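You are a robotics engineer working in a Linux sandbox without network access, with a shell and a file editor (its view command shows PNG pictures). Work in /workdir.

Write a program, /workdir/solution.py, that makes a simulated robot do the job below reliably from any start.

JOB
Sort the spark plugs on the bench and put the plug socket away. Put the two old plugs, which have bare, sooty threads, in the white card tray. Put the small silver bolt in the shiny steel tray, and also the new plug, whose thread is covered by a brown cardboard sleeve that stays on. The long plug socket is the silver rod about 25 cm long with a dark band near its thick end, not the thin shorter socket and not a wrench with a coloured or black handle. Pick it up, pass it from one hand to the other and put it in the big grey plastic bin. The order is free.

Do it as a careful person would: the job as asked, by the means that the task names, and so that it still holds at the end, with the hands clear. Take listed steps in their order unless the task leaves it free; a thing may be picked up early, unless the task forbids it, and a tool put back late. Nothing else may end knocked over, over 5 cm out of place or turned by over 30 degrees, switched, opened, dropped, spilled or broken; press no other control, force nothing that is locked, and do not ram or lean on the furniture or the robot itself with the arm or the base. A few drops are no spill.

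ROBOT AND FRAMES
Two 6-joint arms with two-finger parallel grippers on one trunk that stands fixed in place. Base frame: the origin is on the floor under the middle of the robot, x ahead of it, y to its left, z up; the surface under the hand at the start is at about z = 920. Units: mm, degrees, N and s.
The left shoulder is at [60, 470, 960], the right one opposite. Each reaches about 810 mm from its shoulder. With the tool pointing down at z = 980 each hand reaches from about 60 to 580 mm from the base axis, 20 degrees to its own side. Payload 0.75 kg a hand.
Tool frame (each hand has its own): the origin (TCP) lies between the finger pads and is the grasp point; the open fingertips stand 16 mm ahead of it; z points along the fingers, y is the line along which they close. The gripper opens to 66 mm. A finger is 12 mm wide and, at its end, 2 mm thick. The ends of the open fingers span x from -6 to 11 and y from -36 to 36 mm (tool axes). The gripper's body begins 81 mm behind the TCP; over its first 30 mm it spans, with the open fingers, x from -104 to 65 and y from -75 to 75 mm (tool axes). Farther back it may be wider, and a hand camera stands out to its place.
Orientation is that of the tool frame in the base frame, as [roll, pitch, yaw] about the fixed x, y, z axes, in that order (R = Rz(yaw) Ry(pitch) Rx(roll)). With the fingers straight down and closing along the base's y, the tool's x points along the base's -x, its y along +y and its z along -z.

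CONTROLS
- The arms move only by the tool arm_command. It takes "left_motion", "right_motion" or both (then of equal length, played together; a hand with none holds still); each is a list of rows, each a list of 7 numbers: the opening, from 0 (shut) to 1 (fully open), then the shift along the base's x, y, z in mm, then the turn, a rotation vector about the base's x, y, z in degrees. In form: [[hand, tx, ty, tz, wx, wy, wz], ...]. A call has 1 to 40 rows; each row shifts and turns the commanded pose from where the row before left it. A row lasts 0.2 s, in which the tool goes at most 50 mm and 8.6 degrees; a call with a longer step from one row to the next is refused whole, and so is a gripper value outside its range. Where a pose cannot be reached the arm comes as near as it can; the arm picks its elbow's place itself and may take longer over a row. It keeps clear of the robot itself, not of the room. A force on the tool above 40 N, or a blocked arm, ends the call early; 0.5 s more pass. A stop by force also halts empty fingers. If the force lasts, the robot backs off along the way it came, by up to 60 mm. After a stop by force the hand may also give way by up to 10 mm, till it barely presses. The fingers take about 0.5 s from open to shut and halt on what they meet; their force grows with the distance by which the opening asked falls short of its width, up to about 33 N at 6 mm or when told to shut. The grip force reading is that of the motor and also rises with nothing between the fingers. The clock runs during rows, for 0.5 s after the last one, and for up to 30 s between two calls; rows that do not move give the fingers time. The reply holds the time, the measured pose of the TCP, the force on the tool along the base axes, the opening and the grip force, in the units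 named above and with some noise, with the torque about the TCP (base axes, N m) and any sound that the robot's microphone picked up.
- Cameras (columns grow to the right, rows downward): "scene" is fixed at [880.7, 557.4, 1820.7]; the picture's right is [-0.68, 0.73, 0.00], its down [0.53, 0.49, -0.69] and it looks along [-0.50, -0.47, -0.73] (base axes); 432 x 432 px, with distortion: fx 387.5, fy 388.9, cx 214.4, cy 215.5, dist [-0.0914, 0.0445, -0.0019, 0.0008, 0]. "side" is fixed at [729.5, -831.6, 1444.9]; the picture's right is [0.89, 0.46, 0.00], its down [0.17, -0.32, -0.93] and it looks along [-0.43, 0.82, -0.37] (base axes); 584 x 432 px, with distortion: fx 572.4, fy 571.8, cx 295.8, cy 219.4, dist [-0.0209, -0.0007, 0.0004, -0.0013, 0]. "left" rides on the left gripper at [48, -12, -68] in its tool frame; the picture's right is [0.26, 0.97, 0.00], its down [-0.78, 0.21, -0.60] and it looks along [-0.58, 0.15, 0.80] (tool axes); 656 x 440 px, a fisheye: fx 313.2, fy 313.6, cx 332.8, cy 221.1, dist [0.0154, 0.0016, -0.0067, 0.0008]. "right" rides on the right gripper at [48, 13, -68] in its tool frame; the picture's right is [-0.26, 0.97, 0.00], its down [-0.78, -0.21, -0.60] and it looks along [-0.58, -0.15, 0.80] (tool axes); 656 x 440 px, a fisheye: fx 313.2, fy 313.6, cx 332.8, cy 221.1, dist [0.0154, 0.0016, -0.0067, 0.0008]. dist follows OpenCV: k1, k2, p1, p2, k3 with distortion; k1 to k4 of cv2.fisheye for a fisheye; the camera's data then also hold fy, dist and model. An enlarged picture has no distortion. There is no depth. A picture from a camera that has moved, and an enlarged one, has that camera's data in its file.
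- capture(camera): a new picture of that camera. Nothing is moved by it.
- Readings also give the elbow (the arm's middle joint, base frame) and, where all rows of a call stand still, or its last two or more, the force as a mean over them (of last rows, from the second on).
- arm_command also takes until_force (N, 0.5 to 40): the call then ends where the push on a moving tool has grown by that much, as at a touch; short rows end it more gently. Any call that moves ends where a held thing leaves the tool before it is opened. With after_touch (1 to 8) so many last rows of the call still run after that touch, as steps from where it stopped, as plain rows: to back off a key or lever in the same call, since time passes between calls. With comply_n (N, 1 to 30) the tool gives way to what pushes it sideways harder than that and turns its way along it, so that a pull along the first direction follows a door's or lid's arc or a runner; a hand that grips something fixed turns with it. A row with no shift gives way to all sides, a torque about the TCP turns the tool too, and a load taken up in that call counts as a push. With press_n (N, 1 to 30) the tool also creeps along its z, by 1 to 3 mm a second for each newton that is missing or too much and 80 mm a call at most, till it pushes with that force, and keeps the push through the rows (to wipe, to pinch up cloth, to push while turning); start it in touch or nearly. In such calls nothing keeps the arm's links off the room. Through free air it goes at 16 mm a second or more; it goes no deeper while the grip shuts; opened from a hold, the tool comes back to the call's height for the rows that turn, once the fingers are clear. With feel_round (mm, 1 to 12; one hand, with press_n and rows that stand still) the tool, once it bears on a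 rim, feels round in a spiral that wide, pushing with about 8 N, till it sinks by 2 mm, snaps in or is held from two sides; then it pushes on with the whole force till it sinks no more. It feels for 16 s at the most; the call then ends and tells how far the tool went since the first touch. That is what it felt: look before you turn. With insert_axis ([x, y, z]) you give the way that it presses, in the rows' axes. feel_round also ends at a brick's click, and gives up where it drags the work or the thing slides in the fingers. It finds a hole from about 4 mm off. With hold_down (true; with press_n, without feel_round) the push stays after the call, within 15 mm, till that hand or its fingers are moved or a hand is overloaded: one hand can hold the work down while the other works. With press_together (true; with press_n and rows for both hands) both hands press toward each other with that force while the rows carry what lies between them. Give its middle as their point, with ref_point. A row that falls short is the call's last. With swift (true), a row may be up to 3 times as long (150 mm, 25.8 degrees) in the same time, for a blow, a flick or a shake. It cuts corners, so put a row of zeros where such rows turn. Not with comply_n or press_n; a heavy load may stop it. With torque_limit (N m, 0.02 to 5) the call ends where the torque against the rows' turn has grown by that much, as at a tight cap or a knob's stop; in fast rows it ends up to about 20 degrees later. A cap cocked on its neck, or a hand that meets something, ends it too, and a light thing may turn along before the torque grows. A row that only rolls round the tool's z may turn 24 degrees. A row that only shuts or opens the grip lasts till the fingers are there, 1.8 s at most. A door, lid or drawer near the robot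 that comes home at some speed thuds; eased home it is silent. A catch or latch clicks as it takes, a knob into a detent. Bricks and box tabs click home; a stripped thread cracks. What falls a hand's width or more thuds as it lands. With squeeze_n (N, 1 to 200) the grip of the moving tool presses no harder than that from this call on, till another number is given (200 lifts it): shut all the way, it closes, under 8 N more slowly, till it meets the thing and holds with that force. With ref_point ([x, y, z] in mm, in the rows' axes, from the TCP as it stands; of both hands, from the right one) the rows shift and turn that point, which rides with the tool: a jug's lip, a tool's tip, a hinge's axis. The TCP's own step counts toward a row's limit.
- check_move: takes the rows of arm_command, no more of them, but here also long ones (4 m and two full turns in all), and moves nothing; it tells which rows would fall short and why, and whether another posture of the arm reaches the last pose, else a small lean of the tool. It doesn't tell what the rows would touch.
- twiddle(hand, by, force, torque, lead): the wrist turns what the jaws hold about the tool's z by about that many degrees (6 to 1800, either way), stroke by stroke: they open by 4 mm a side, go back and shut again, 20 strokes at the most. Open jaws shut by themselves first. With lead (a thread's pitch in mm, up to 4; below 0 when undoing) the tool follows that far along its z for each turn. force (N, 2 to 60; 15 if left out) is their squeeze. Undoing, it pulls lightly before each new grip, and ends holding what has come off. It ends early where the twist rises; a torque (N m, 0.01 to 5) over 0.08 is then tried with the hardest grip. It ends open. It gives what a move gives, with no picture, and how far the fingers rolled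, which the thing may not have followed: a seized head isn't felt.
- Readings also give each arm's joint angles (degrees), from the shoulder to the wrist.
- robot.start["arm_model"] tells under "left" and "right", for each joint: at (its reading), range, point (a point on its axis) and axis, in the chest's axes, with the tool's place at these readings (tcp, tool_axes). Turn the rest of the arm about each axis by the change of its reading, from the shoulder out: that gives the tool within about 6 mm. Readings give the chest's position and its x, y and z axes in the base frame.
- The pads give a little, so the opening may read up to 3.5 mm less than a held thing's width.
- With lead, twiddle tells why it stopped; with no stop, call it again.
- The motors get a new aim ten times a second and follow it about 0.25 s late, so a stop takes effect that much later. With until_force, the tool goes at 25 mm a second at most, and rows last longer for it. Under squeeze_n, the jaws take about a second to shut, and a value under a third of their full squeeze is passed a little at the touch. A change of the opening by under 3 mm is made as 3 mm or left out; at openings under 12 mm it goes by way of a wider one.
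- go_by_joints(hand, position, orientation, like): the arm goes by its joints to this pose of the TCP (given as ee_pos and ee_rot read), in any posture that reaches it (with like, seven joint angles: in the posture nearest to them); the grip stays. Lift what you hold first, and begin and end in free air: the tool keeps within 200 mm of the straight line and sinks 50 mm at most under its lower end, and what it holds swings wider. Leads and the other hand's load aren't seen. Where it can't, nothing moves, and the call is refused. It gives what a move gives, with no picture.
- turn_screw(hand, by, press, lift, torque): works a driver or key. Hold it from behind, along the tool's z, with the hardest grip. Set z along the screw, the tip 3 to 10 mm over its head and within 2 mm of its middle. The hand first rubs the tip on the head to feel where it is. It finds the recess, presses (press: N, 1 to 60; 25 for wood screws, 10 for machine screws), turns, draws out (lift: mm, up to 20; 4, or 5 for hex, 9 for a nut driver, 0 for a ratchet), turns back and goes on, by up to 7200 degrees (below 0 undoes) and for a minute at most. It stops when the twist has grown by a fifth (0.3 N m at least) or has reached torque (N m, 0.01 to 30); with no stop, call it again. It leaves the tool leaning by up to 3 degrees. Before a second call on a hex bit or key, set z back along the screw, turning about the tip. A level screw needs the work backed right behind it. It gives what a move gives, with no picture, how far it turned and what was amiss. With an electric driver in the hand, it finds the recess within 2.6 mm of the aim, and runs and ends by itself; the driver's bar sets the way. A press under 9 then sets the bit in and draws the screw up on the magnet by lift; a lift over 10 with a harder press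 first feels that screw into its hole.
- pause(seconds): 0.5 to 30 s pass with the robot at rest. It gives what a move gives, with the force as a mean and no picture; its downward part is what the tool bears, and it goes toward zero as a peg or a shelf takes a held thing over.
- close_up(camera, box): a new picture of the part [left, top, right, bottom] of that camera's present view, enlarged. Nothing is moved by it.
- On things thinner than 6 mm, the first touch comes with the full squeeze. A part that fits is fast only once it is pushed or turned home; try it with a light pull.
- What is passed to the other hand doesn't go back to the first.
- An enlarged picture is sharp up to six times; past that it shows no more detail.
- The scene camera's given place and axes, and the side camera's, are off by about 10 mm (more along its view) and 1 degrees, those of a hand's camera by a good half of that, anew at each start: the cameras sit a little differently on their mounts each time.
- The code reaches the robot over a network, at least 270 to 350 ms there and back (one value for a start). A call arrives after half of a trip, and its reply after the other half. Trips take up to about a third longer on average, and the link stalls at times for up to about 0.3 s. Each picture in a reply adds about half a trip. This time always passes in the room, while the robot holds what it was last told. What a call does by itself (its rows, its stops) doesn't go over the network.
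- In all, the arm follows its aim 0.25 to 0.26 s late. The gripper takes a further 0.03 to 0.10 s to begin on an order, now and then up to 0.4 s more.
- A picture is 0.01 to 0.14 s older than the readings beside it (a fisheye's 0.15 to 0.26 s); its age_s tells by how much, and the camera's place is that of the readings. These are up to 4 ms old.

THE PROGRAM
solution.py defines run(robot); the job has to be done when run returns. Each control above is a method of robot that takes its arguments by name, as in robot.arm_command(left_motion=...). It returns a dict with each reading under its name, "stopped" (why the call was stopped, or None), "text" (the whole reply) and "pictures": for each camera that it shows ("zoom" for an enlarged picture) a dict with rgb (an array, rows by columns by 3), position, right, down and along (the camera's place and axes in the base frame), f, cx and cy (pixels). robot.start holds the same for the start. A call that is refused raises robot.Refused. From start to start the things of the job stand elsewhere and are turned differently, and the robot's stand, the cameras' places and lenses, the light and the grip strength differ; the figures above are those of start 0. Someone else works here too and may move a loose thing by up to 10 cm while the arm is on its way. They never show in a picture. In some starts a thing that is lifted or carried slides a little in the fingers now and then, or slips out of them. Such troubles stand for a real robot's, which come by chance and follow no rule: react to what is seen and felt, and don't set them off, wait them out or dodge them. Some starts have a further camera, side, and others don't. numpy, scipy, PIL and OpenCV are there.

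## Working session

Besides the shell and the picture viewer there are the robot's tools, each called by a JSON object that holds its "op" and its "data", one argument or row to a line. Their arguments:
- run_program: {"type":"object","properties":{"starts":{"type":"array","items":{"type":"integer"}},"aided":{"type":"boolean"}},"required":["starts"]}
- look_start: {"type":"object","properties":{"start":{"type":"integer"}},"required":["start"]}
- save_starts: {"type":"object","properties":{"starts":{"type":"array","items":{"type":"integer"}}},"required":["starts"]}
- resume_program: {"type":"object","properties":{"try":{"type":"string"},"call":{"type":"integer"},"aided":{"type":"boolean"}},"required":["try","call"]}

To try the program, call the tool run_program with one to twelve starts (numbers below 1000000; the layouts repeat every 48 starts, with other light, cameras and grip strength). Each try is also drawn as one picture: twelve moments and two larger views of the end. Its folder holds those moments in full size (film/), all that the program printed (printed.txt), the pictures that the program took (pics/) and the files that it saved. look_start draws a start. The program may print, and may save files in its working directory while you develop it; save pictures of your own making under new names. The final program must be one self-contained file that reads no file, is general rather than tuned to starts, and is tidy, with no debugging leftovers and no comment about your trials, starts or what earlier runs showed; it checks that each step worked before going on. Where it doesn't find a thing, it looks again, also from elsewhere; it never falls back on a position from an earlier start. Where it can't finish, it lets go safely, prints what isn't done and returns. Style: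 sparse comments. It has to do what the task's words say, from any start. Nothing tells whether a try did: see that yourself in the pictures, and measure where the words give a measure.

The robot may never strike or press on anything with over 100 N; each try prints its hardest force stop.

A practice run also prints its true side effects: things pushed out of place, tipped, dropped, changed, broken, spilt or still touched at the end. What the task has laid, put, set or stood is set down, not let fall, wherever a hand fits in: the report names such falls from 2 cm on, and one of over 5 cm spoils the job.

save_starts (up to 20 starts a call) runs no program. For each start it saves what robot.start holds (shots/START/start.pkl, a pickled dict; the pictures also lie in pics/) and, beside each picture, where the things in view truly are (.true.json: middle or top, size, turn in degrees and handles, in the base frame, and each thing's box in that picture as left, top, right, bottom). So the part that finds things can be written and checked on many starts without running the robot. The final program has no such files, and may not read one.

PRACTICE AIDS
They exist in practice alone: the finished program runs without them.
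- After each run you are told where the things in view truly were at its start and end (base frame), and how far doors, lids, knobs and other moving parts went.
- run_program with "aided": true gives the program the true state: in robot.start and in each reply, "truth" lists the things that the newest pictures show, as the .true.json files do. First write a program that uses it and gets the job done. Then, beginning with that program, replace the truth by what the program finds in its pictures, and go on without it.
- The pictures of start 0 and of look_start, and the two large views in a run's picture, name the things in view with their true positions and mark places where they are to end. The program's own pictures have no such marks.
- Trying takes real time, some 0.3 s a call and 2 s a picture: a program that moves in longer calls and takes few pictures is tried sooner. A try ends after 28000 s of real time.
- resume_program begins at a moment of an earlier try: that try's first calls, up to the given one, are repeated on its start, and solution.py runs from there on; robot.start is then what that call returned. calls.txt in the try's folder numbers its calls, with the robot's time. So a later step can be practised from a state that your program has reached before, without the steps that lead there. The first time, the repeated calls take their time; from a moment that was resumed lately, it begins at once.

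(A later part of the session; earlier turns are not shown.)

```bash
cd /workdir/dev; cat p4_plan.py
```

```text
# ---------------------------------------------------------------- clearance

DOWN = turn(1, 180)
ALONG = np.array([1.0, 0.0, 0.0])
BODY_POINTS = np.concatenate(BODY)
FOREARM_POINTS = loft((30, -38, 38, -38, 38), (-210, -38, 38, -38, 38), 40)
UNFIT = 100.0  # a cost from here on marks a plan that can't be carried out


class Capsule:
    def __init__(self, a, b, radius):
        self.a, self.way, self.radius = np.float32(a), np.float32(b - a), radius
        self.top = max(a[2], b[2]) + radius

    def distance(self, points, over):
        d = points - self.a
        d -= np.clip(d @ self.way / (self.way @ self.way), 0, 1)[:, None] * self.way
        return np.sqrt(np.einsum('ij,ij->i', d, d)) - self.radius


class Box:
    """A container. An open one lets in a hand that is over it; a shut one is solid, and given a berth by its height."""

    def __init__(self, thing, shut=False):
        self.thing, self.shut, self.top = thing, shut, BENCH + thing.kind.height

    def distance(self, points, over):
        out = self.thing.outside(points[:, :2])
        if not self.shut:
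            out = np.where(self.thing.outside(over) < 0, np.maximum(-out - 2.5, out - 45), out)
        above = points[:, 2] - self.top
        distance = np.hypot(np.maximum(out, 0), np.maximum(above, 0)) + np.minimum(np.maximum(out, above), 0)
        return distance - 0.09 * self.shut * self.thing.kind.height


def all_shut(obstacles):
    return [Box(o.thing, True) if isinstance(o, Box) else o for o in obstacles]


def obstacle(thing):
    if thing.kind.home is None:
        return Box(thing)
    half, radius = thing.kind.size
    return Capsule(*carry(thing.axis, [(radius - half) * ALONG, (half - radius) * ALONG]), radius)


def gap(obstacles, points, tool):
    """For each pose of the tool, the least distance between its points and the obstacles."""
    least = np.full(points.shape[:2], 40, np.float32)
    points = points.astype(np.float32)
    for ceiling in (BENCH + 60, np.inf):
        group = [o for o in obstacles if (o.top < BENCH + 35) == np.isfinite(ceiling)]
        rows, columns = np.nonzero(points[..., 2] < min(ceiling, max([o.top for o in group], default=0) + 40))
        if len(rows):
            some, over = points[rows, columns], tool[:, :2, 3].astype(np.float32)[rows]
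            least[rows, columns] = np.min([least[rows, columns]] + [o.distance(some, over) for o in group], 0)
    return least.min(1)


def spine(kind):
    """Points along a thing's axis."""
    half = kind.size[0] - 0.6 * kind.size[1]
    return np.linspace(-half, half, int(half / 7) + 2)[:, None] * ALONG


def below(value, wanted, scale):
    return (np.maximum(wanted - value, 0) / scale) ** 2


def shortfall(slack, wanted):
    return below(slack, wanted, wanted / 2) + UNFIT * (slack < 0)


def grip_of(along, pitch, flip, bite):
    """The tool's pose in the frame of a thing's axis, with the fingertips' lower corner by bite past that axis."""
    R = turn(2, flip) @ turn(1, pitch) @ DOWN
    depth = (bite - 5 * abs(np.sin(np.radians(pitch)))) / np.cos(np.radians(pitch))
    point = PAD - np.multiply.outer(depth, UP)
    return pose(R, np.multiply.outer(along, ALONG) - (R @ point[..., None])[..., 0])


def bite_on_bench(kind, roll):
    roll = np.radians(roll)
    return (kind.height - (kind.size[1] + 1) * abs(np.sin(roll))) / np.cos(roll)


def backed(tool, distance):
    return shifted(tool, -distance * tool[..., :3, 2])


def way_in(tool, rise, back=55):
    """The poses by which the tool comes to a place, ending with it."""
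    above = shifted(tool, rise)
    return [backed(above, back), above, shifted(tool, rise / 2), tool]


class Grasp:
    """A hand's hold on a thing; grip is the tool's pose in the frame of the thing's axis, up to a roll about it."""

    def __init__(self, hand, kind, grip):
        self.hand, self.kind, self.grip = hand, kind, grip

    def points(self, tool):
        return carry(tool @ inverse(self.grip), spine(self.kind))


# ---------------------------------------------------------------- planning

Plan = collections.namedtuple('Plan', 'cost X way grasp')


class Planner:
    """Searches for hand poses that the arms reach and that keep clear of the things."""

    def __init__(self, rig, rng):
        self.rig, self.rng, self.edge = rig, rng, 0.0

    def room(self, q, tool, opening, obstacles):
        """The distance of a hand and its forearm from the obstacles and the bench."""
        wrist = tool[:, :3, 3] - WRIST * tool[:, :3, 2]
        forearm = carry(pose(turn(2, q[:, 0]) @ turn(1, q[:, 1] + q[:, 2]), wrist), FOREARM_POINTS)
        body = np.concatenate([carry(tool, BODY_POINTS), forearm], 1)
        points = np.concatenate([carry(tool, np.concatenate(fingers(opening))), body], 1)
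        return np.minimum(gap(obstacles, points, tool), body[..., 2].min(1) - BENCH - 8)

    def strain(self, hand, tools, opening, obstacles, grasp=None, wanted=12):
        """The cost of a row of poses: the worst of them counts."""
        joints = [self.rig.joints(hand, tool) for tool in tools]
        cost = shortfall(np.min([joint_room(q) for q in joints], 0), 8)
        fit = cost < UNFIT
        cost[~fit] += UNFIT
        elbow, wrist = np.min(joints, 0)[:, [2, 4]].T
        cost += below(elbow, STRETCHED + 9, 6) + below(elbow, STRETCHED, 1.2) + below(wrist, 40, 15)
        if fit.any():
            slack = [self.room(q[fit], tool[fit], opening, obstacles) for q, tool in zip(joints, tools)]
            if grasp:
                slack += [gap(obstacles, grasp.points(tool)[fit], tool[fit]) - grasp.kind.size[1] for tool in tools]
            cost[fit] += shortfall(np.min(slack, 0), wanted)
        return cost

    def search(self, cost, low, high, choices=(), seed=None):
        """Minimises cost between bounds; the entries listed in choices take only one of their bounds."""
        low, high, choices = np.array(low, float), np.array(high, float), list(choices)
        spread = (high - low) / 7
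        spread[choices] = 0

        def score(X):
            return -in_batches(cost, np.clip(X, low, high), 400)

        if seed is not None:
            found, marks = evolve(score, [seed], spread / 5, self.rng, 8, 30, 0.2)
            return np.clip(found[0], low, high), -marks[0]
        best = np.zeros((0, len(low)))
        for effort in (1, 4):
            seeds = self.rng.uniform(low, high, (1000 * effort, len(low)))
            seeds[:, choices] = np.where(seeds > (low + high) / 2, high, low)[:, choices]
            seeds = evolve(score, seeds[np.argsort(-score(seeds))[:12 * effort]], spread, self.rng, 7, 14, 0.3)[0]
            best, marks = evolve(score, np.r_[best[:1], seeds[:2 + effort]], spread / 3, self.rng, 14, 30, 0.1)
            if not 5 < -marks[0] < 2.5 * UNFIT:
                break
        return np.clip(best[0], low, high), -marks[0]

    def pick(self, hand, thing, X, obstacles):
        """The grasp, the way to it and their cost, for X = (along, pitch, flip, roll)."""
        along, pitch, flip, roll = X.T
        kind = thing.kind
        grasp = Grasp(hand, kind, grip_of(along, pitch, flip, bite_on_bench(kind, roll)))
        rise = 25 if thing.within is None else thing.within.kind.height + 8
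        way = way_in(thing.axis @ pose(turn(0, roll)) @ grasp.grip, rise * UP)
        cost = (self.strain(hand, way, kind.opening, obstacles) + ((along - kind.hold[1]) / kind.hold[3]) ** 2
                + 8 * ramp(abs(along - kind.shoulder), 9, 5) + (pitch / 35) ** 2 + (roll / kind.height / 1.6) ** 2)
        return grasp, way, cost

    def lay(self, grasp, site, X, obstacles):
        """The way to set a thing down at a site and its cost, for X = (x, y, yaw, roll, slope, lift)."""
        x, y, yaw, roll, slope, lift = X.T
        kind, opening, lift = grasp.kind, grasp.kind.opening - 9, np.maximum(lift, 0)
        tool = site.frame @ pose(turn(2, yaw) @ turn(1, slope) @ turn(0, roll), np.c_[x, y, 0 * x]) @ grasp.grip
        lowest = np.minimum(carry(tool, np.concatenate(fingers(opening)[:2]))[..., 2].min(1),
                            grasp.points(tool)[..., 2].min(1) - kind.height)
        fall = BENCH - lowest - kind.height + lift
        tool = shifted(tool, np.outer(BENCH + 2 - lowest + lift, UP))
        way = way_in(tool, np.outer(np.maximum(max(site.kind.height, 20) + 9 - lift, 10), UP))
        ends = carry(inverse(site.frame), grasp.points(tool)[:, [0, -1]])[..., :2]
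        margin = (site.kind.size - abs(ends)).min((1, 2)) - kind.size[1] - 2
        at_rest = carry(site.frame @ pose(turn(2, yaw), np.c_[x, y, 0 * x + kind.height + 2]), spine(kind))
        apart_by = gap([o for o in obstacles if isinstance(o, Capsule)], at_rest, tool) - kind.size[1]
        cost = (self.strain(grasp.hand, way, opening, obstacles, grasp, 9) + (roll / 30) ** 2 + (fall / 8) ** 2
                + 3 * ramp(fall, 13, 18) + below(-fall, -32, 1) + (x / 40) ** 2 + (y / 40) ** 2
                + shortfall(margin, 15) + below(margin, 9, 3) + below(apart_by, 5, 3.5))
        if site.awaits > 1:
            cost += below(abs(y) - kind.size[0] * abs(np.sin(np.radians(yaw))), 15, 6)
        return way, cost

    def lean(self, grasp, crate, X, obstacles):
        """The way to lay the plug socket from the bin's back wall up onto its front lip, and its cost.

        X = (y, yaw, end, roll, tilt, lift, swing); tilt and lift raise it from where it will rest.
        It comes in level, rolled farther by swing.
        """
        y, yaw, end, roll, tilt, lift, swing = X.T
        tilt, lift = np.maximum(tilt, 0), np.maximum(lift, 0)
        R = turn(2, yaw) @ turn(1, -BIN_SLOPE - tilt)
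        foot = BIN_FOOT + np.c_[0 * y, y - 120 * np.sin(np.radians(yaw)), lift]
        axis = crate.frame @ pose(R @ turn(2, end) @ turn(0, roll), foot + SOCKET.size[0] * R[..., 0])
        tool = axis @ grasp.grip
        facing = crate.frame[:3, :3]
        level = facing @ turn(2, yaw) @ turn(0, swing) @ np.swapaxes(facing @ R, 1, 2) @ tool[:, :3, :3]
        above = pose(level, tool[:, :3, 3] + 35 * facing[:, 0] + np.outer(112 - lift - 2.4 * tilt, UP))
        way = [above, above, shifted(tool, facing @ [25, 0, 35]), tool]
        fall = lift + 2.1 * tilt
        cost = (self.strain(grasp.hand, way[1:], SOCKET.opening, obstacles) + (fall / 6) ** 2
                + np.maximum(fall - 13, 0) + (roll / 25) ** 2 + (swing / 30) ** 2 + (y / 14) ** 2 + (yaw / 7) ** 2)
        return way, cost

    def put(self, site):
        """The function that plans a thing's way into this site, with its bounds and choices."""
        if site.kind is BIN:
            return self.lean, [-25, -10, 0, -35, -3, -5, -30], [25, 10, 180, 35, 9, 18, 30], [2]
        x, y = site.kind.size - 15
        return self.lay, [-x, -y, -200, -62, -20, -15], [x, y, 200, 62, 20, 35], []

    def swing(self, grasp, A, B):
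        """The cost of the plug socket's tilting on the way between two poses."""
        a, b = self.rig.joints(grasp.hand, A), self.rig.joints(grasp.hand, B)
        rises = [(forward(a + share * (b - a))[0] @ inverse(grasp.grip))[..., 2, 0] for share in (0.2, 0.4, 0.6, 0.8)]
        return (np.abs(rises).max(0) / 0.45) ** 2

    def plan_put(self, grasp, site, obstacles, start, seed=None):
        lay, low, high, choices = self.put(site)

        def cost(X):
            way, total = lay(grasp, site, X, obstacles)
            return total + (self.swing(grasp, start, way[1]) if grasp.kind is SOCKET else 0)

        X, total = self.search(cost, low, high, choices, seed)
        return Plan(total, X, [tool[0] for tool in lay(grasp, site, X[None], obstacles)[0]], grasp)

    def plan_pick(self, hand, thing, site, obstacles, seed=None, reach=None):
        """Plans a grasp; with a site, one that also suits setting the thing down there."""
        reach = reach or thing.kind.hold[0:3:2]
        lay, low, high, choices = self.put(site) if site else (None, [], [], [])

        def cost(X):
            grasp, _, total = self.pick(hand, thing, X[:, :4], obstacles)
            return total + (lay(grasp, site, X[:, 4:], obstacles)[1] if site else 0)

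        X, total = self.search(cost, [reach[0], -53, 0, -35, *low], [reach[1], 40, 180, 35, *high],
                               [2, *(4 + i for i in choices)], seed)
        grasp, way, _ = self.pick(hand, thing, X[None, :4], obstacles)
        return Plan(total, X, [tool[0] for tool in way], Grasp(hand, thing.kind, grasp.grip[0]))

    def plan_taking(self, hand, crate, obstacles, flip):
        """Plans the receiving hand's grasp on the plug socket's dark band so that it suits the bin."""
        _, low, high, _ = self.put(crate)

        def grasp(X):
            return Grasp(hand, SOCKET, grip_of(X[..., 0], X[..., 1], flip + 0 * X[..., 0], 13))

        def cost(X):
            return self.lean(grasp(X), crate, X[:, 2:], obstacles)[1] + (X[:, 0] / 30) ** 2 + (X[:, 1] / 35) ** 2

        X, total = self.search(cost, [17, -45, *low], [24, 45, *high], [4])
        return Plan(total, X, [tool[0] for tool in self.lean(grasp(X), crate, X[None, 2:], obstacles)[0]], grasp(X))

    def plan_meeting(self, giving, taking, obstacles, onward):
        """Plans the handover; its way holds the giving and the receiving hand's pose."""
        skin = np.concatenate(fingers(SOCKET.opening) + fingers(FULL_OPEN) + BODY)
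        angles = np.arange(0, 361, 10)
        berth = cKDTree(carry(giving.grip, skin)).query(carry(pose(turn(0, angles)) @ taking.grip, skin))[0].min(1)
        berth -= 10 + np.maximum(80 - np.minimum(angles, 360 - angles), 0)

        def poses(X):
            axis = pose(turn(2, X[..., 3]) @ turn(1, X[..., 4]) @ turn(0, X[..., 5]), X[..., :3])
            return axis @ giving.grip, axis @ pose(turn(0, X[..., 6])) @ taking.grip

        def cost(X):
            giver, taker = poses(X)
            rod = giving.points(giver)
            return (self.strain(giving.hand, [giver, backed(giver, 70)], FULL_OPEN, obstacles, wanted=25)
                    + self.strain(taking.hand, [taker, backed(taker, 70)], FULL_OPEN, obstacles, wanted=25)
                    + shortfall(np.minimum(gap(obstacles, rod, giver), rod[..., 2].min(1) - BENCH - 30) - 15, 25)
                    + shortfall(np.interp(X[:, 6], angles, berth), 18) + self.swing(taking, taker, onward)
                    + ((X[:, 2] - BENCH) / 110) ** 2 + (X[:, 4] / 12) ** 2 + below(X[:, 0], self.edge + 130, 50))

        X, total = self.search(cost, [self.edge + 40, -200, BENCH + 55, -220, -20, -90, 80],
                               [self.edge + 250, 200, BENCH + 260, 220, 20, 90, 280])
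        return Plan(total, X, poses(X), taking)

    def plan_receiving(self, giving, crate, obstacles):
        """The best handover of the plug socket from this grasp."""
        options = []
        for flip in (0, 180):
            taking = self.plan_taking(OTHER[giving.hand], crate, obstacles, flip)
            if taking.cost < UNFIT:
                meeting = self.plan_meeting(giving, taking.grasp, all_shut(obstacles), taking.way[1])
                taking = meeting._replace(cost=meeting.cost + taking.cost)
            options.append(taking)
        return min(options, key=lambda plan: plan.cost)

    def plan_look(self, hand, point, distance, obstacles, grasp):
        """Plans a pose from which the hand's camera sees a point clear of the fingers."""
        camera = self.rig.mounts[hand][:3, 3]
        sight = camera + np.outer(np.linspace(0, distance, 12), turn(1, -14) @ UP)

        def tool(X):
            R = turn(2, X[..., 0]) @ turn(1, -X[..., 1]) @ turn(2, X[..., 2] - X[..., 0]) @ turn(1, -14) @ DOWN
            return pose(R, point - R @ sight[-1])

        def cost(X):
            T = tool(X)
            blocked = gap(obstacles, carry(T, sight[:-2]), pose(p=np.tile(point, (len(X), 1))))
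            return (self.strain(hand, [T], FULL_OPEN, all_shut(obstacles), grasp, 30) + (X[:, 1] / 20) ** 2
                    + (self.rig.joints(hand, T)[:, 5] / 90) ** 2 + np.maximum(25 - blocked, 0) / 8)

        X, total = self.search(cost, [-180, 0, -150], [180, 50, 150])
        return Plan(total, X, [tool(X)], None)

    def route(self, hand, start, goal, opening, obstacles, grasp):
        """A way through free air between two sets of joint angles; a load is kept low and over the bench."""
        straight = np.array([start] * 5 + along_path([start, goal], 28) + [goal] * 4)
        wanted, obstacles = 15 if grasp else 28, all_shut(obstacles)

        def slack(Q):
            tool = self.rig.tool(hand, Q)
            points = carry(tool, [PAD])
            if grasp:
                held = grasp.points(tool)
                droop = 0.13 * length(held - points) if grasp.kind is SOCKET else 0
                points = np.concatenate([points, held - np.multiply.outer(droop + grasp.kind.size[1], UP)], 1)
            return np.min([self.room(Q, tool, opening, obstacles), gap(obstacles, points, tool), 4 * joint_room(Q) + wanted,
                           points[..., 2].min(1) - BENCH - 12, points[..., 0].min(1) - 120], 0)

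        least = slack(straight)
        if not grasp and least.min() > wanted - 5:
            return [goal]
        offsets = np.array([(out, up) for out in range(-120, 61, 30) for up in (*range(-45, 45, 9), *range(45, 280, 25))])
        outward = turn(2, straight[:, 0])[:, None, :, 0]
        tools = shifted(self.rig.tool(hand, straight)[:, None], offsets[:, :1] * outward)
        Q = self.rig.joints(hand, tools)
        Q[..., 1] -= np.degrees(offsets[:, 1] / length(tools[..., :3, 3] - SHOULDER[hand]))
        room, halfway = (in_batches(slack, q.reshape(-1, 6), 400).reshape(q.shape[:2]) for q in (Q, (Q[1:] + Q[:-1]) / 2))
        room[1:-1] = np.min([room[1:-1], halfway[1:], halfway[:-1]], 0)
        costs = below(room, wanted, 3) + (offsets ** 2).sum(1) / 100 ** 2 + below(Q[..., 2], STRETCHED + 4, 3)
        if grasp:
            middle = (self.rig.tool(hand, Q) @ inverse(grasp.grip))[..., :3, 3]
            costs += (middle[..., 2] - BENCH) / 50 + below(middle[..., 0], self.edge + 70, 40)
        steps = length(offsets[:, None] - offsets)
        steps = np.where(steps < 40, (steps / 30) ** 2, 1e6)
        home = length(offsets).argmin()
        total, came_from = steps[home], []
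        for cost in costs[1:-1]:
            options = (total + cost)[:, None] + steps
            total, came_from = options.min(0), [options.argmin(0)] + came_from
        chosen = list(itertools.accumulate(came_from, lambda i, before: before[i], initial=home))[:0:-1]
        rows = np.arange(1, len(Q) - 1)
        if room[rows, chosen].min() < min(least[0], least[-1], 6) - 4:
            raise Trouble(f'no free way for the {hand} arm')
        way = np.array([start, *Q[rows, chosen], goal])
        return list(way[1:-1][length(np.diff(way, axis=0))[:-1] > 0.01]) + [goal]
```

```bash
cd /workdir/dev; cat p5_arm.py p6_sight.py
```

```text
# ---------------------------------------------------------------- moving

def steps_between(A, B, stride, angle):
    change = between(A, B)
    return int(np.ceil(max(length(change[:3]) / stride, length(change[3:]) / angle, 1e-3)))


class Arm:
    """One arm. Each joint rests short of its aim by a lag that depends on the way it came; the lags are learned."""
    LAGS = np.array([[-0.15, -0.25, -0.1, -0.15, -0.1, -0.1], [0.15, 1.85, 0.9, 0.1, 0.3, 0.1]])  # rising, falling

    def __init__(self, robot, hand, rig):
        self.robot, self.hand, self.rig = robot, hand, rig
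        self.read(robot.start)
        self.aim, self.opening, self.grasp, self.way = self.q, FULL_OPEN, None, None
        self.lags, self.aim_known = self.LAGS.copy(), True

    def read(self, reply):
        R = Rotation.from_euler('xyz', reply[f'{self.hand}_ee_rot'], degrees=True).as_matrix()
        self.q = backward(pose(R, reply[f'{self.hand}_ee_pos'] - SHOULDER[self.hand]))
        self.width, self.posture = reply[f'{self.hand}_grip_width'], reply[f'{self.hand}_joint angles']

    @property
    def tool(self):
        return self.rig.tool(self.hand, self.q)

    def parts(self):
        return arm_parts(self.hand, self.tool, self.rig.elbow(self.hand, self.q), self.width)

    def load(self):
        """The hull of what the hand holds, as a list."""
        if not self.grasp:
            return []
        return [block(self.tool @ inverse(self.grasp.grip), self.grasp.kind.size[[0, 1, 1]] + 5)]

    def obstacles(self):
        tool, elbow = self.tool, self.rig.elbow(self.hand, self.q)
        tip, base, palm, wrist = carry(tool, [(0, 0, 0), (0, 0, -50), (-15, 0, -105), (0, 0, -WRIST)])
        held = [Capsule(*self.grasp.points(tool)[[0, -1]], 10)] if self.grasp else []
        return held + [Capsule(tip, base, 22), Capsule(palm, (palm + wrist) / 2, 80), Capsule(wrist, elbow, 50)]

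    def send(self, aims):
        rows, last = [], forward(self.aim)[0]
        for aim in aims:
            T = forward(aim)[0]
            count = steps_between(last, T, 48, 8.3)
            rows += [[float(np.clip(self.opening / FULL_OPEN, 0, 1)), *map(float, between(last, T) / count)]] * count
            last = T
        for i in range(0, len(rows), 40):
            reply = self.robot.arm_command(**{f'{self.hand}_motion': rows[i:i + 40]})
            self.read(reply)
            if reply['stopped'] or 'out of reach' in reply['text']:
                self.aim, self.aim_known = self.q, False
                raise Stopped(f'the {self.hand} arm was stopped ({reply["stopped"] or "out of reach"})')
        self.aim = aims[-1]

    def reset_aim(self):
        """After a stop only a move to an absolute pose tells again what the arm is aiming at."""
        if not self.aim_known:
            self.aim_known, self.aim = True, self.q - self.lags_at(self.q).mean(0)
            T = forward(self.aim)[0]
            self.read(self.robot.go_by_joints(
                hand=self.hand, position=(T[:3, 3] + SHOULDER[self.hand]).tolist(), like=list(self.posture),
                orientation=Rotation.from_matrix(T[:3, :3]).as_euler('xyz', degrees=True).tolist()))

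    def lags_at(self, q):
        """The shoulder's lags grow with the arm's reach."""
        reach = length(carry(forward(q)[0], [-110 * UP])[0, :2])
        return self.lags + np.outer([0.0017, 0.005], np.eye(6)[1]) * (reach - 400)

    def follow(self, corners, stride=40, free=True):
        """Goes through these joint angles; only a move that ends in free air tells about the lags."""
        path = along_path([self.q, *corners], stride)
        at, aims, sense = self.q, [self.aim], np.zeros(6)
        for q in path:
            moves = abs(q - at) > 0.1
            at, sense = np.where(moves, q, at), np.where(moves, np.sign(q - at), sense)
            aims.append(np.where(moves, q - np.where(sense > 0, *self.lags_at(q)), aims[-1]))
        self.send(aims[1:] + aims[-1:])
        if free and self.aim_known:
            surprise = (self.q - self.aim - self.lags_at(self.q)) * [sense > 0, sense < 0]
            if abs(surprise[:, [0, 1]]).max() > 3:
                raise Stopped(f'something holds the {self.hand} arm back')
            self.lags = np.clip(self.lags + 0.5 * surprise, self.LAGS - 1.3, self.LAGS + 1.3)

    def miss(self, T):
        return (carry(self.tool, [PAD]) - carry(T, [PAD]))[0]

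    def slide(self, tools, stride=20, free=True):
        self.follow([self.rig.joints(self.hand, T) for T in tools], stride, free)

    def touch_down(self, T):
        """Goes on down till the hand rests on something, without leaning on it; tells how far above a pose that is."""
        press = np.clip(5 * (length(T[:3, 3] - SHOULDER[self.hand]) / 600) ** 2, 2.5, 5)
        depth, height = 0, self.miss(T)[2]
        for _ in range(3):
            depth, before, eased = np.clip(press - height, depth + 1.5, 8), height, self.aim
            self.slide([shifted(T, -depth * UP)], free=False)
            height = self.miss(T)[2]
            if height > before - 1:
                self.send([eased])
                break
        return height

    def home_in(self, T, tolerance=3):
        for _ in range(4):
            if length(self.miss(T)) > tolerance:
                self.slide([T])

    def holds(self, grasp):
        return 3 < self.width < 2 * grasp.kind.size[1] + 9

    def withdraw(self):
        """Leaves by the way it came in; with a load, no higher than it must."""
        if self.way:
            clear, above, midway = self.way[:3]
            self.slide([midway, above] if length(self.miss(above)) > length(between(midway, above)[:3]) else [above])
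            self.home_in(above, 7)
            if not self.grasp:
                self.slide([clear])
            self.way = None

    def set_opening(self, opening):
        self.opening = opening
        self.send([self.aim] * 3)

    def pinch(self, opening):
        """Closes the fingers. If their tips catch on the bench, the hand stops and gives way, so a second try gets through."""
        try:
            self.set_opening(opening)
        except Stopped:
            self.set_opening(opening)

    def let_go(self, opening=22):
        self.grasp = None
        self.set_opening(max(self.width + 11, opening))

    def lower_and_let_go(self):
        """Lowers what the hand holds till it meets something, and opens."""
        self.way = [self.tool] * 3
        drop = self.load()[0][:, 2].min() + 5 - BENCH
        for depth in np.linspace(0, drop, int(drop / 12) + 2)[1:]:
            goal = shifted(self.way[0], -depth * UP)
            self.slide([goal], 10, free=False)
            if self.miss(goal)[2] > 8:
                break
        self.let_go()

# ---------------------------------------------------------------- looking

WORK_LOW, WORK_HIGH = np.array([250.0, -720.0]), np.array([790.0, 720.0])


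class Sight:
    """Takes pictures and gives them as views with corrected poses, blind where the robot is in the way."""

    def __init__(self, robot, arms, rig, rng):
        self.robot, self.arms, self.rig, self.rng = robot, arms, rig, rng
        self.scene = robot.start['pictures']['scene']
        self.size = np.array(self.scene['rgb'].shape[1::-1])
        self.chart = None

    def zoom(self, low, high):
        box = [int(v) for v in (*np.maximum(low, 0), *np.minimum(high, self.size))]
        return self.robot.close_up(camera='scene', box=box)['pictures']['zoom']

    def from_scene(self, picture):
        return View(picture, self.rig.scene(), [part for arm in self.arms.values() for part in arm.parts() + arm.load()])

    def overview(self):
        """The whole bench, stitched out of close-ups. The first one is kept as the chart of its grain."""
        pixels = project(self.scene, self.rig.scene(), Grid(WORK_LOW, WORK_HIGH, 20).points()).reshape(-1, 2)
        side = self.size.min() / 4
        cells, counts = np.unique(pixels[((pixels > 0) & (pixels < self.size - 12)).all(1)] // side, axis=0, return_counts=True)
        view = self.from_scene(stitch([self.zoom(cell * side - 3, cell * side + side + 3) for cell in cells[counts > 3]]))
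        self.chart = self.chart or view
        return view

    def around(self, point, radius=250):
        eye = self.rig.scene()
        half = min(self.scene['f'] * radius / length(point - eye[:3, 3]), self.size.min() / 2)
        middle = np.clip(project(self.scene, eye, point), half, self.size - half)
        return self.from_scene(self.zoom(middle - half, middle + half))

    def capture(self, arm):
        return self.robot.capture(camera=arm.hand)['pictures'][arm.hand]

    def from_hand(self, arm, picture=None):
        """A view from a hand's camera; each one that matches the chart improves the rig's calibration."""
        picture, hand = picture or self.capture(arm), arm.hand
        other = self.arms[OTHER[hand]]
        view = View(picture, self.rig.eye(hand, arm.q),
                    arm.parts()[:2 * len(FINGER)] + arm.load() + other.parts() + other.load())
        spread = [12, 12, 8, 4, 4, 4] if len(self.rig.matches[hand]) < 2 else [5, 5, 4, 1, 1, 1]
        self.chart.eye = self.rig.scene()
        fit, points = match_grain(view, self.chart, np.array(spread, float), self.rng)
        if fit > 0.4:
            self.rig.learn(hand, arm.q, view.eye, self.chart.eye, points, self.rng)
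        view.eye, self.chart.eye = self.rig.eye(hand, arm.q), self.rig.scene()
        return view


class Bench:
    """What lies where."""

    def __init__(self, rng):
        self.rng, self.things, self.hints, self.edge = rng, [], [], None

    def find_edge(self, overview):
        """Finds where the bench begins, along x."""
        grid = Grid(WORK_LOW - 60, WORK_HIGH, 4)
        sheet = overview.flat(grid)
        share = (wood_of(sheet) * sheet[..., 3]).sum(1) / (sheet[..., 3].sum(1) + 20)
        self.edge = grid.xy[np.argmax(share > 0.4), 0, 0]

    def first(self, kind):
        return next((thing for thing in self.things if thing.kind is kind), None)

    def missing(self):
        wanted = list(WANTED)
        for thing in self.things:
            wanted.remove(thing.kind)
        return wanted

    def unsorted(self):
        return [t for t in self.things if t.kind.home and not (t.within and t.within.kind is t.kind.home)]

    def obstacles(self, but=None):
        return [obstacle(thing) for thing in self.things if thing is not but]

    def forget(self, thing):
        self.things.remove(thing)
        self.hints.append(thing.place[:2])

    def blind(self, views, kind, but=None, within=None):
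        """The views without the things that may hide one of this kind or be taken for it."""
        others = [t for t in self.things if t is not but and t is not within and (kind.home or not t.kind.home)]
        views = [view.without([t.hull(2) for t in others]) for view in views]
        if not within:
            return views
        hull = within.hull(45 if kind is SOCKET else 2)
        return [view.into(hull, within.walls(view.eye, kind), Thing.floor(kind, within)) for view in views]

    def add(self, thing):
        self.things.append(thing)
        for content in self.things:
            if content.within and content.within.kind is thing.kind:
                before, content.within = content.within, thing
                self.carry_along(content, before, thing.place)

    def search(self, views, low=WORK_LOW, high=WORK_HIGH, skip=()):
        """Looks on the bare bench for what is missing; doubtful finds are noted as hints."""
        kinds = self.missing()
        for kind in skip:
            kinds.remove(kind)
        for kind in kinds:
            first = np.maximum(low, [self.edge + 0.7 * kind.size[1], WORK_LOW[1]])
            last = np.minimum(high, WORK_HIGH - (70 if kind.home else 0))
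            if (last - first).min() < 10:
                continue
            thing = spot(kind, self.blind(views, kind), first, last, self.rng)
            if thing.score > kind.sure:
                self.add(thing)
            elif thing.score > kind.sure - 0.15:
                self.hints.append(thing.place[:2])

    def search_in(self, container, views):
        middle, reach = container.place[:2], length(container.kind.size)
        for kind in self.missing():
            if kind.home:
                thing = spot(kind, self.blind(views, kind, None, container), middle - reach, middle + reach, self.rng, container)
                if thing.score > kind.inside.sure + 0.1 and thing.shown > 0.75:
                    self.add(thing)

    @staticmethod
    def carry_along(content, container, place):
        twist = (place[2] - container.place[2] + 90) % 180 - 90
        offset = turn(2, twist)[:2, :2] @ (content.place[:2] - container.place[:2])
        content.place = np.r_[place[:2] + offset, content.place[2] + twist]

    def move(self, thing, place):
        if not thing.kind.home:
            place = np.r_[place[:2], thing.place[2] + (place[2] - thing.place[2] + 90) % 180 - 90]
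        for content in self.things:
            if content.within is thing:
                self.carry_along(content, thing, place)
        thing.place = place

    def locate(self, thing, views):
        """What the views show at or near a thing's place, each by itself or else all together."""
        kind, within, middle = thing.kind, thing.within, thing.place[:2]
        views, sure = self.blind(views, kind, thing, within), (kind.inside if within else kind).sure
        sights = []
        for group in [[view] for view in views] + [views] * (len(views) > 1):
            sights.append(settle(kind, group, [thing.place], 4, self.rng, within, 0 if kind.home else 0.006))
            if sights[-1].shown > 0.8 and sights[-1].score > (0.7 if kind is BIN else sure):
                return sights[-1]
        if sights[-1].shown < 0.6:
            return sights[-1]
        found = max((sight for sight in sights if sight.shown >= 0.6), key=lambda sight: sight.score)
        other = spot(kind, views, middle - 115, middle + 115, self.rng, within, thing.place[2] if kind is BIN else None)
        return other if other.shown > 0.7 and other.score > max(found.score + 0.08, sure - 0.04) else found

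    def track(self, thing, views):
        """Follows a thing to where the views show it, and tells whether they do; forgets it if it is gone."""
        found = self.locate(thing, views)
        enough = 0.45 if thing.kind in (WHITE_TRAY, STEEL_TRAY) else 0.6
        seen = found.shown >= enough and found.score > (thing.kind.inside if thing.within else thing.kind).sure - 0.12
        if seen:
            self.move(thing, found.place)
        elif found.shown > 0.75 and not thing.within:
            self.forget(thing)
        return seen

    def update(self, views, middle=None):
        """Tracks all that stands on the bare bench, or only what is near a point; returns what was seen."""
        near = [t for t in self.things if not t.within and (middle is None or t.outside(middle[:2]) < 200)]
        return [t for t in sorted(near, key=lambda t: WANTED.index(t.kind)) if self.track(t, views)]

    def free_places(self, kind, views, wish, origin):
        """Stretches of bare bench that would take a thing, nearest to a point first, and then the place it came from."""
        site = Kind('bench', kind.size + [16, 24], 0, [], 0)
        x, y = site.size
        marks = [('clear', [0], strip(-x, x, np.linspace(-y, y, 7), 8), 1)]
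        places = self.rng.uniform([self.edge + 70, -500, 0], [620, 500, 180], (6000, 3))
        evidence = Evidence(self.blind(views, kind), Grid(WORK_LOW - 100, WORK_HIGH, 3), site)
        places = places[evidence.rate(marks, places) > 0.1]
        places = apart(places[np.argsort(length(places[:, :2] - wish))], 6, 50, 45)
        return [Thing(site, place) for place in [*places, origin]]
```

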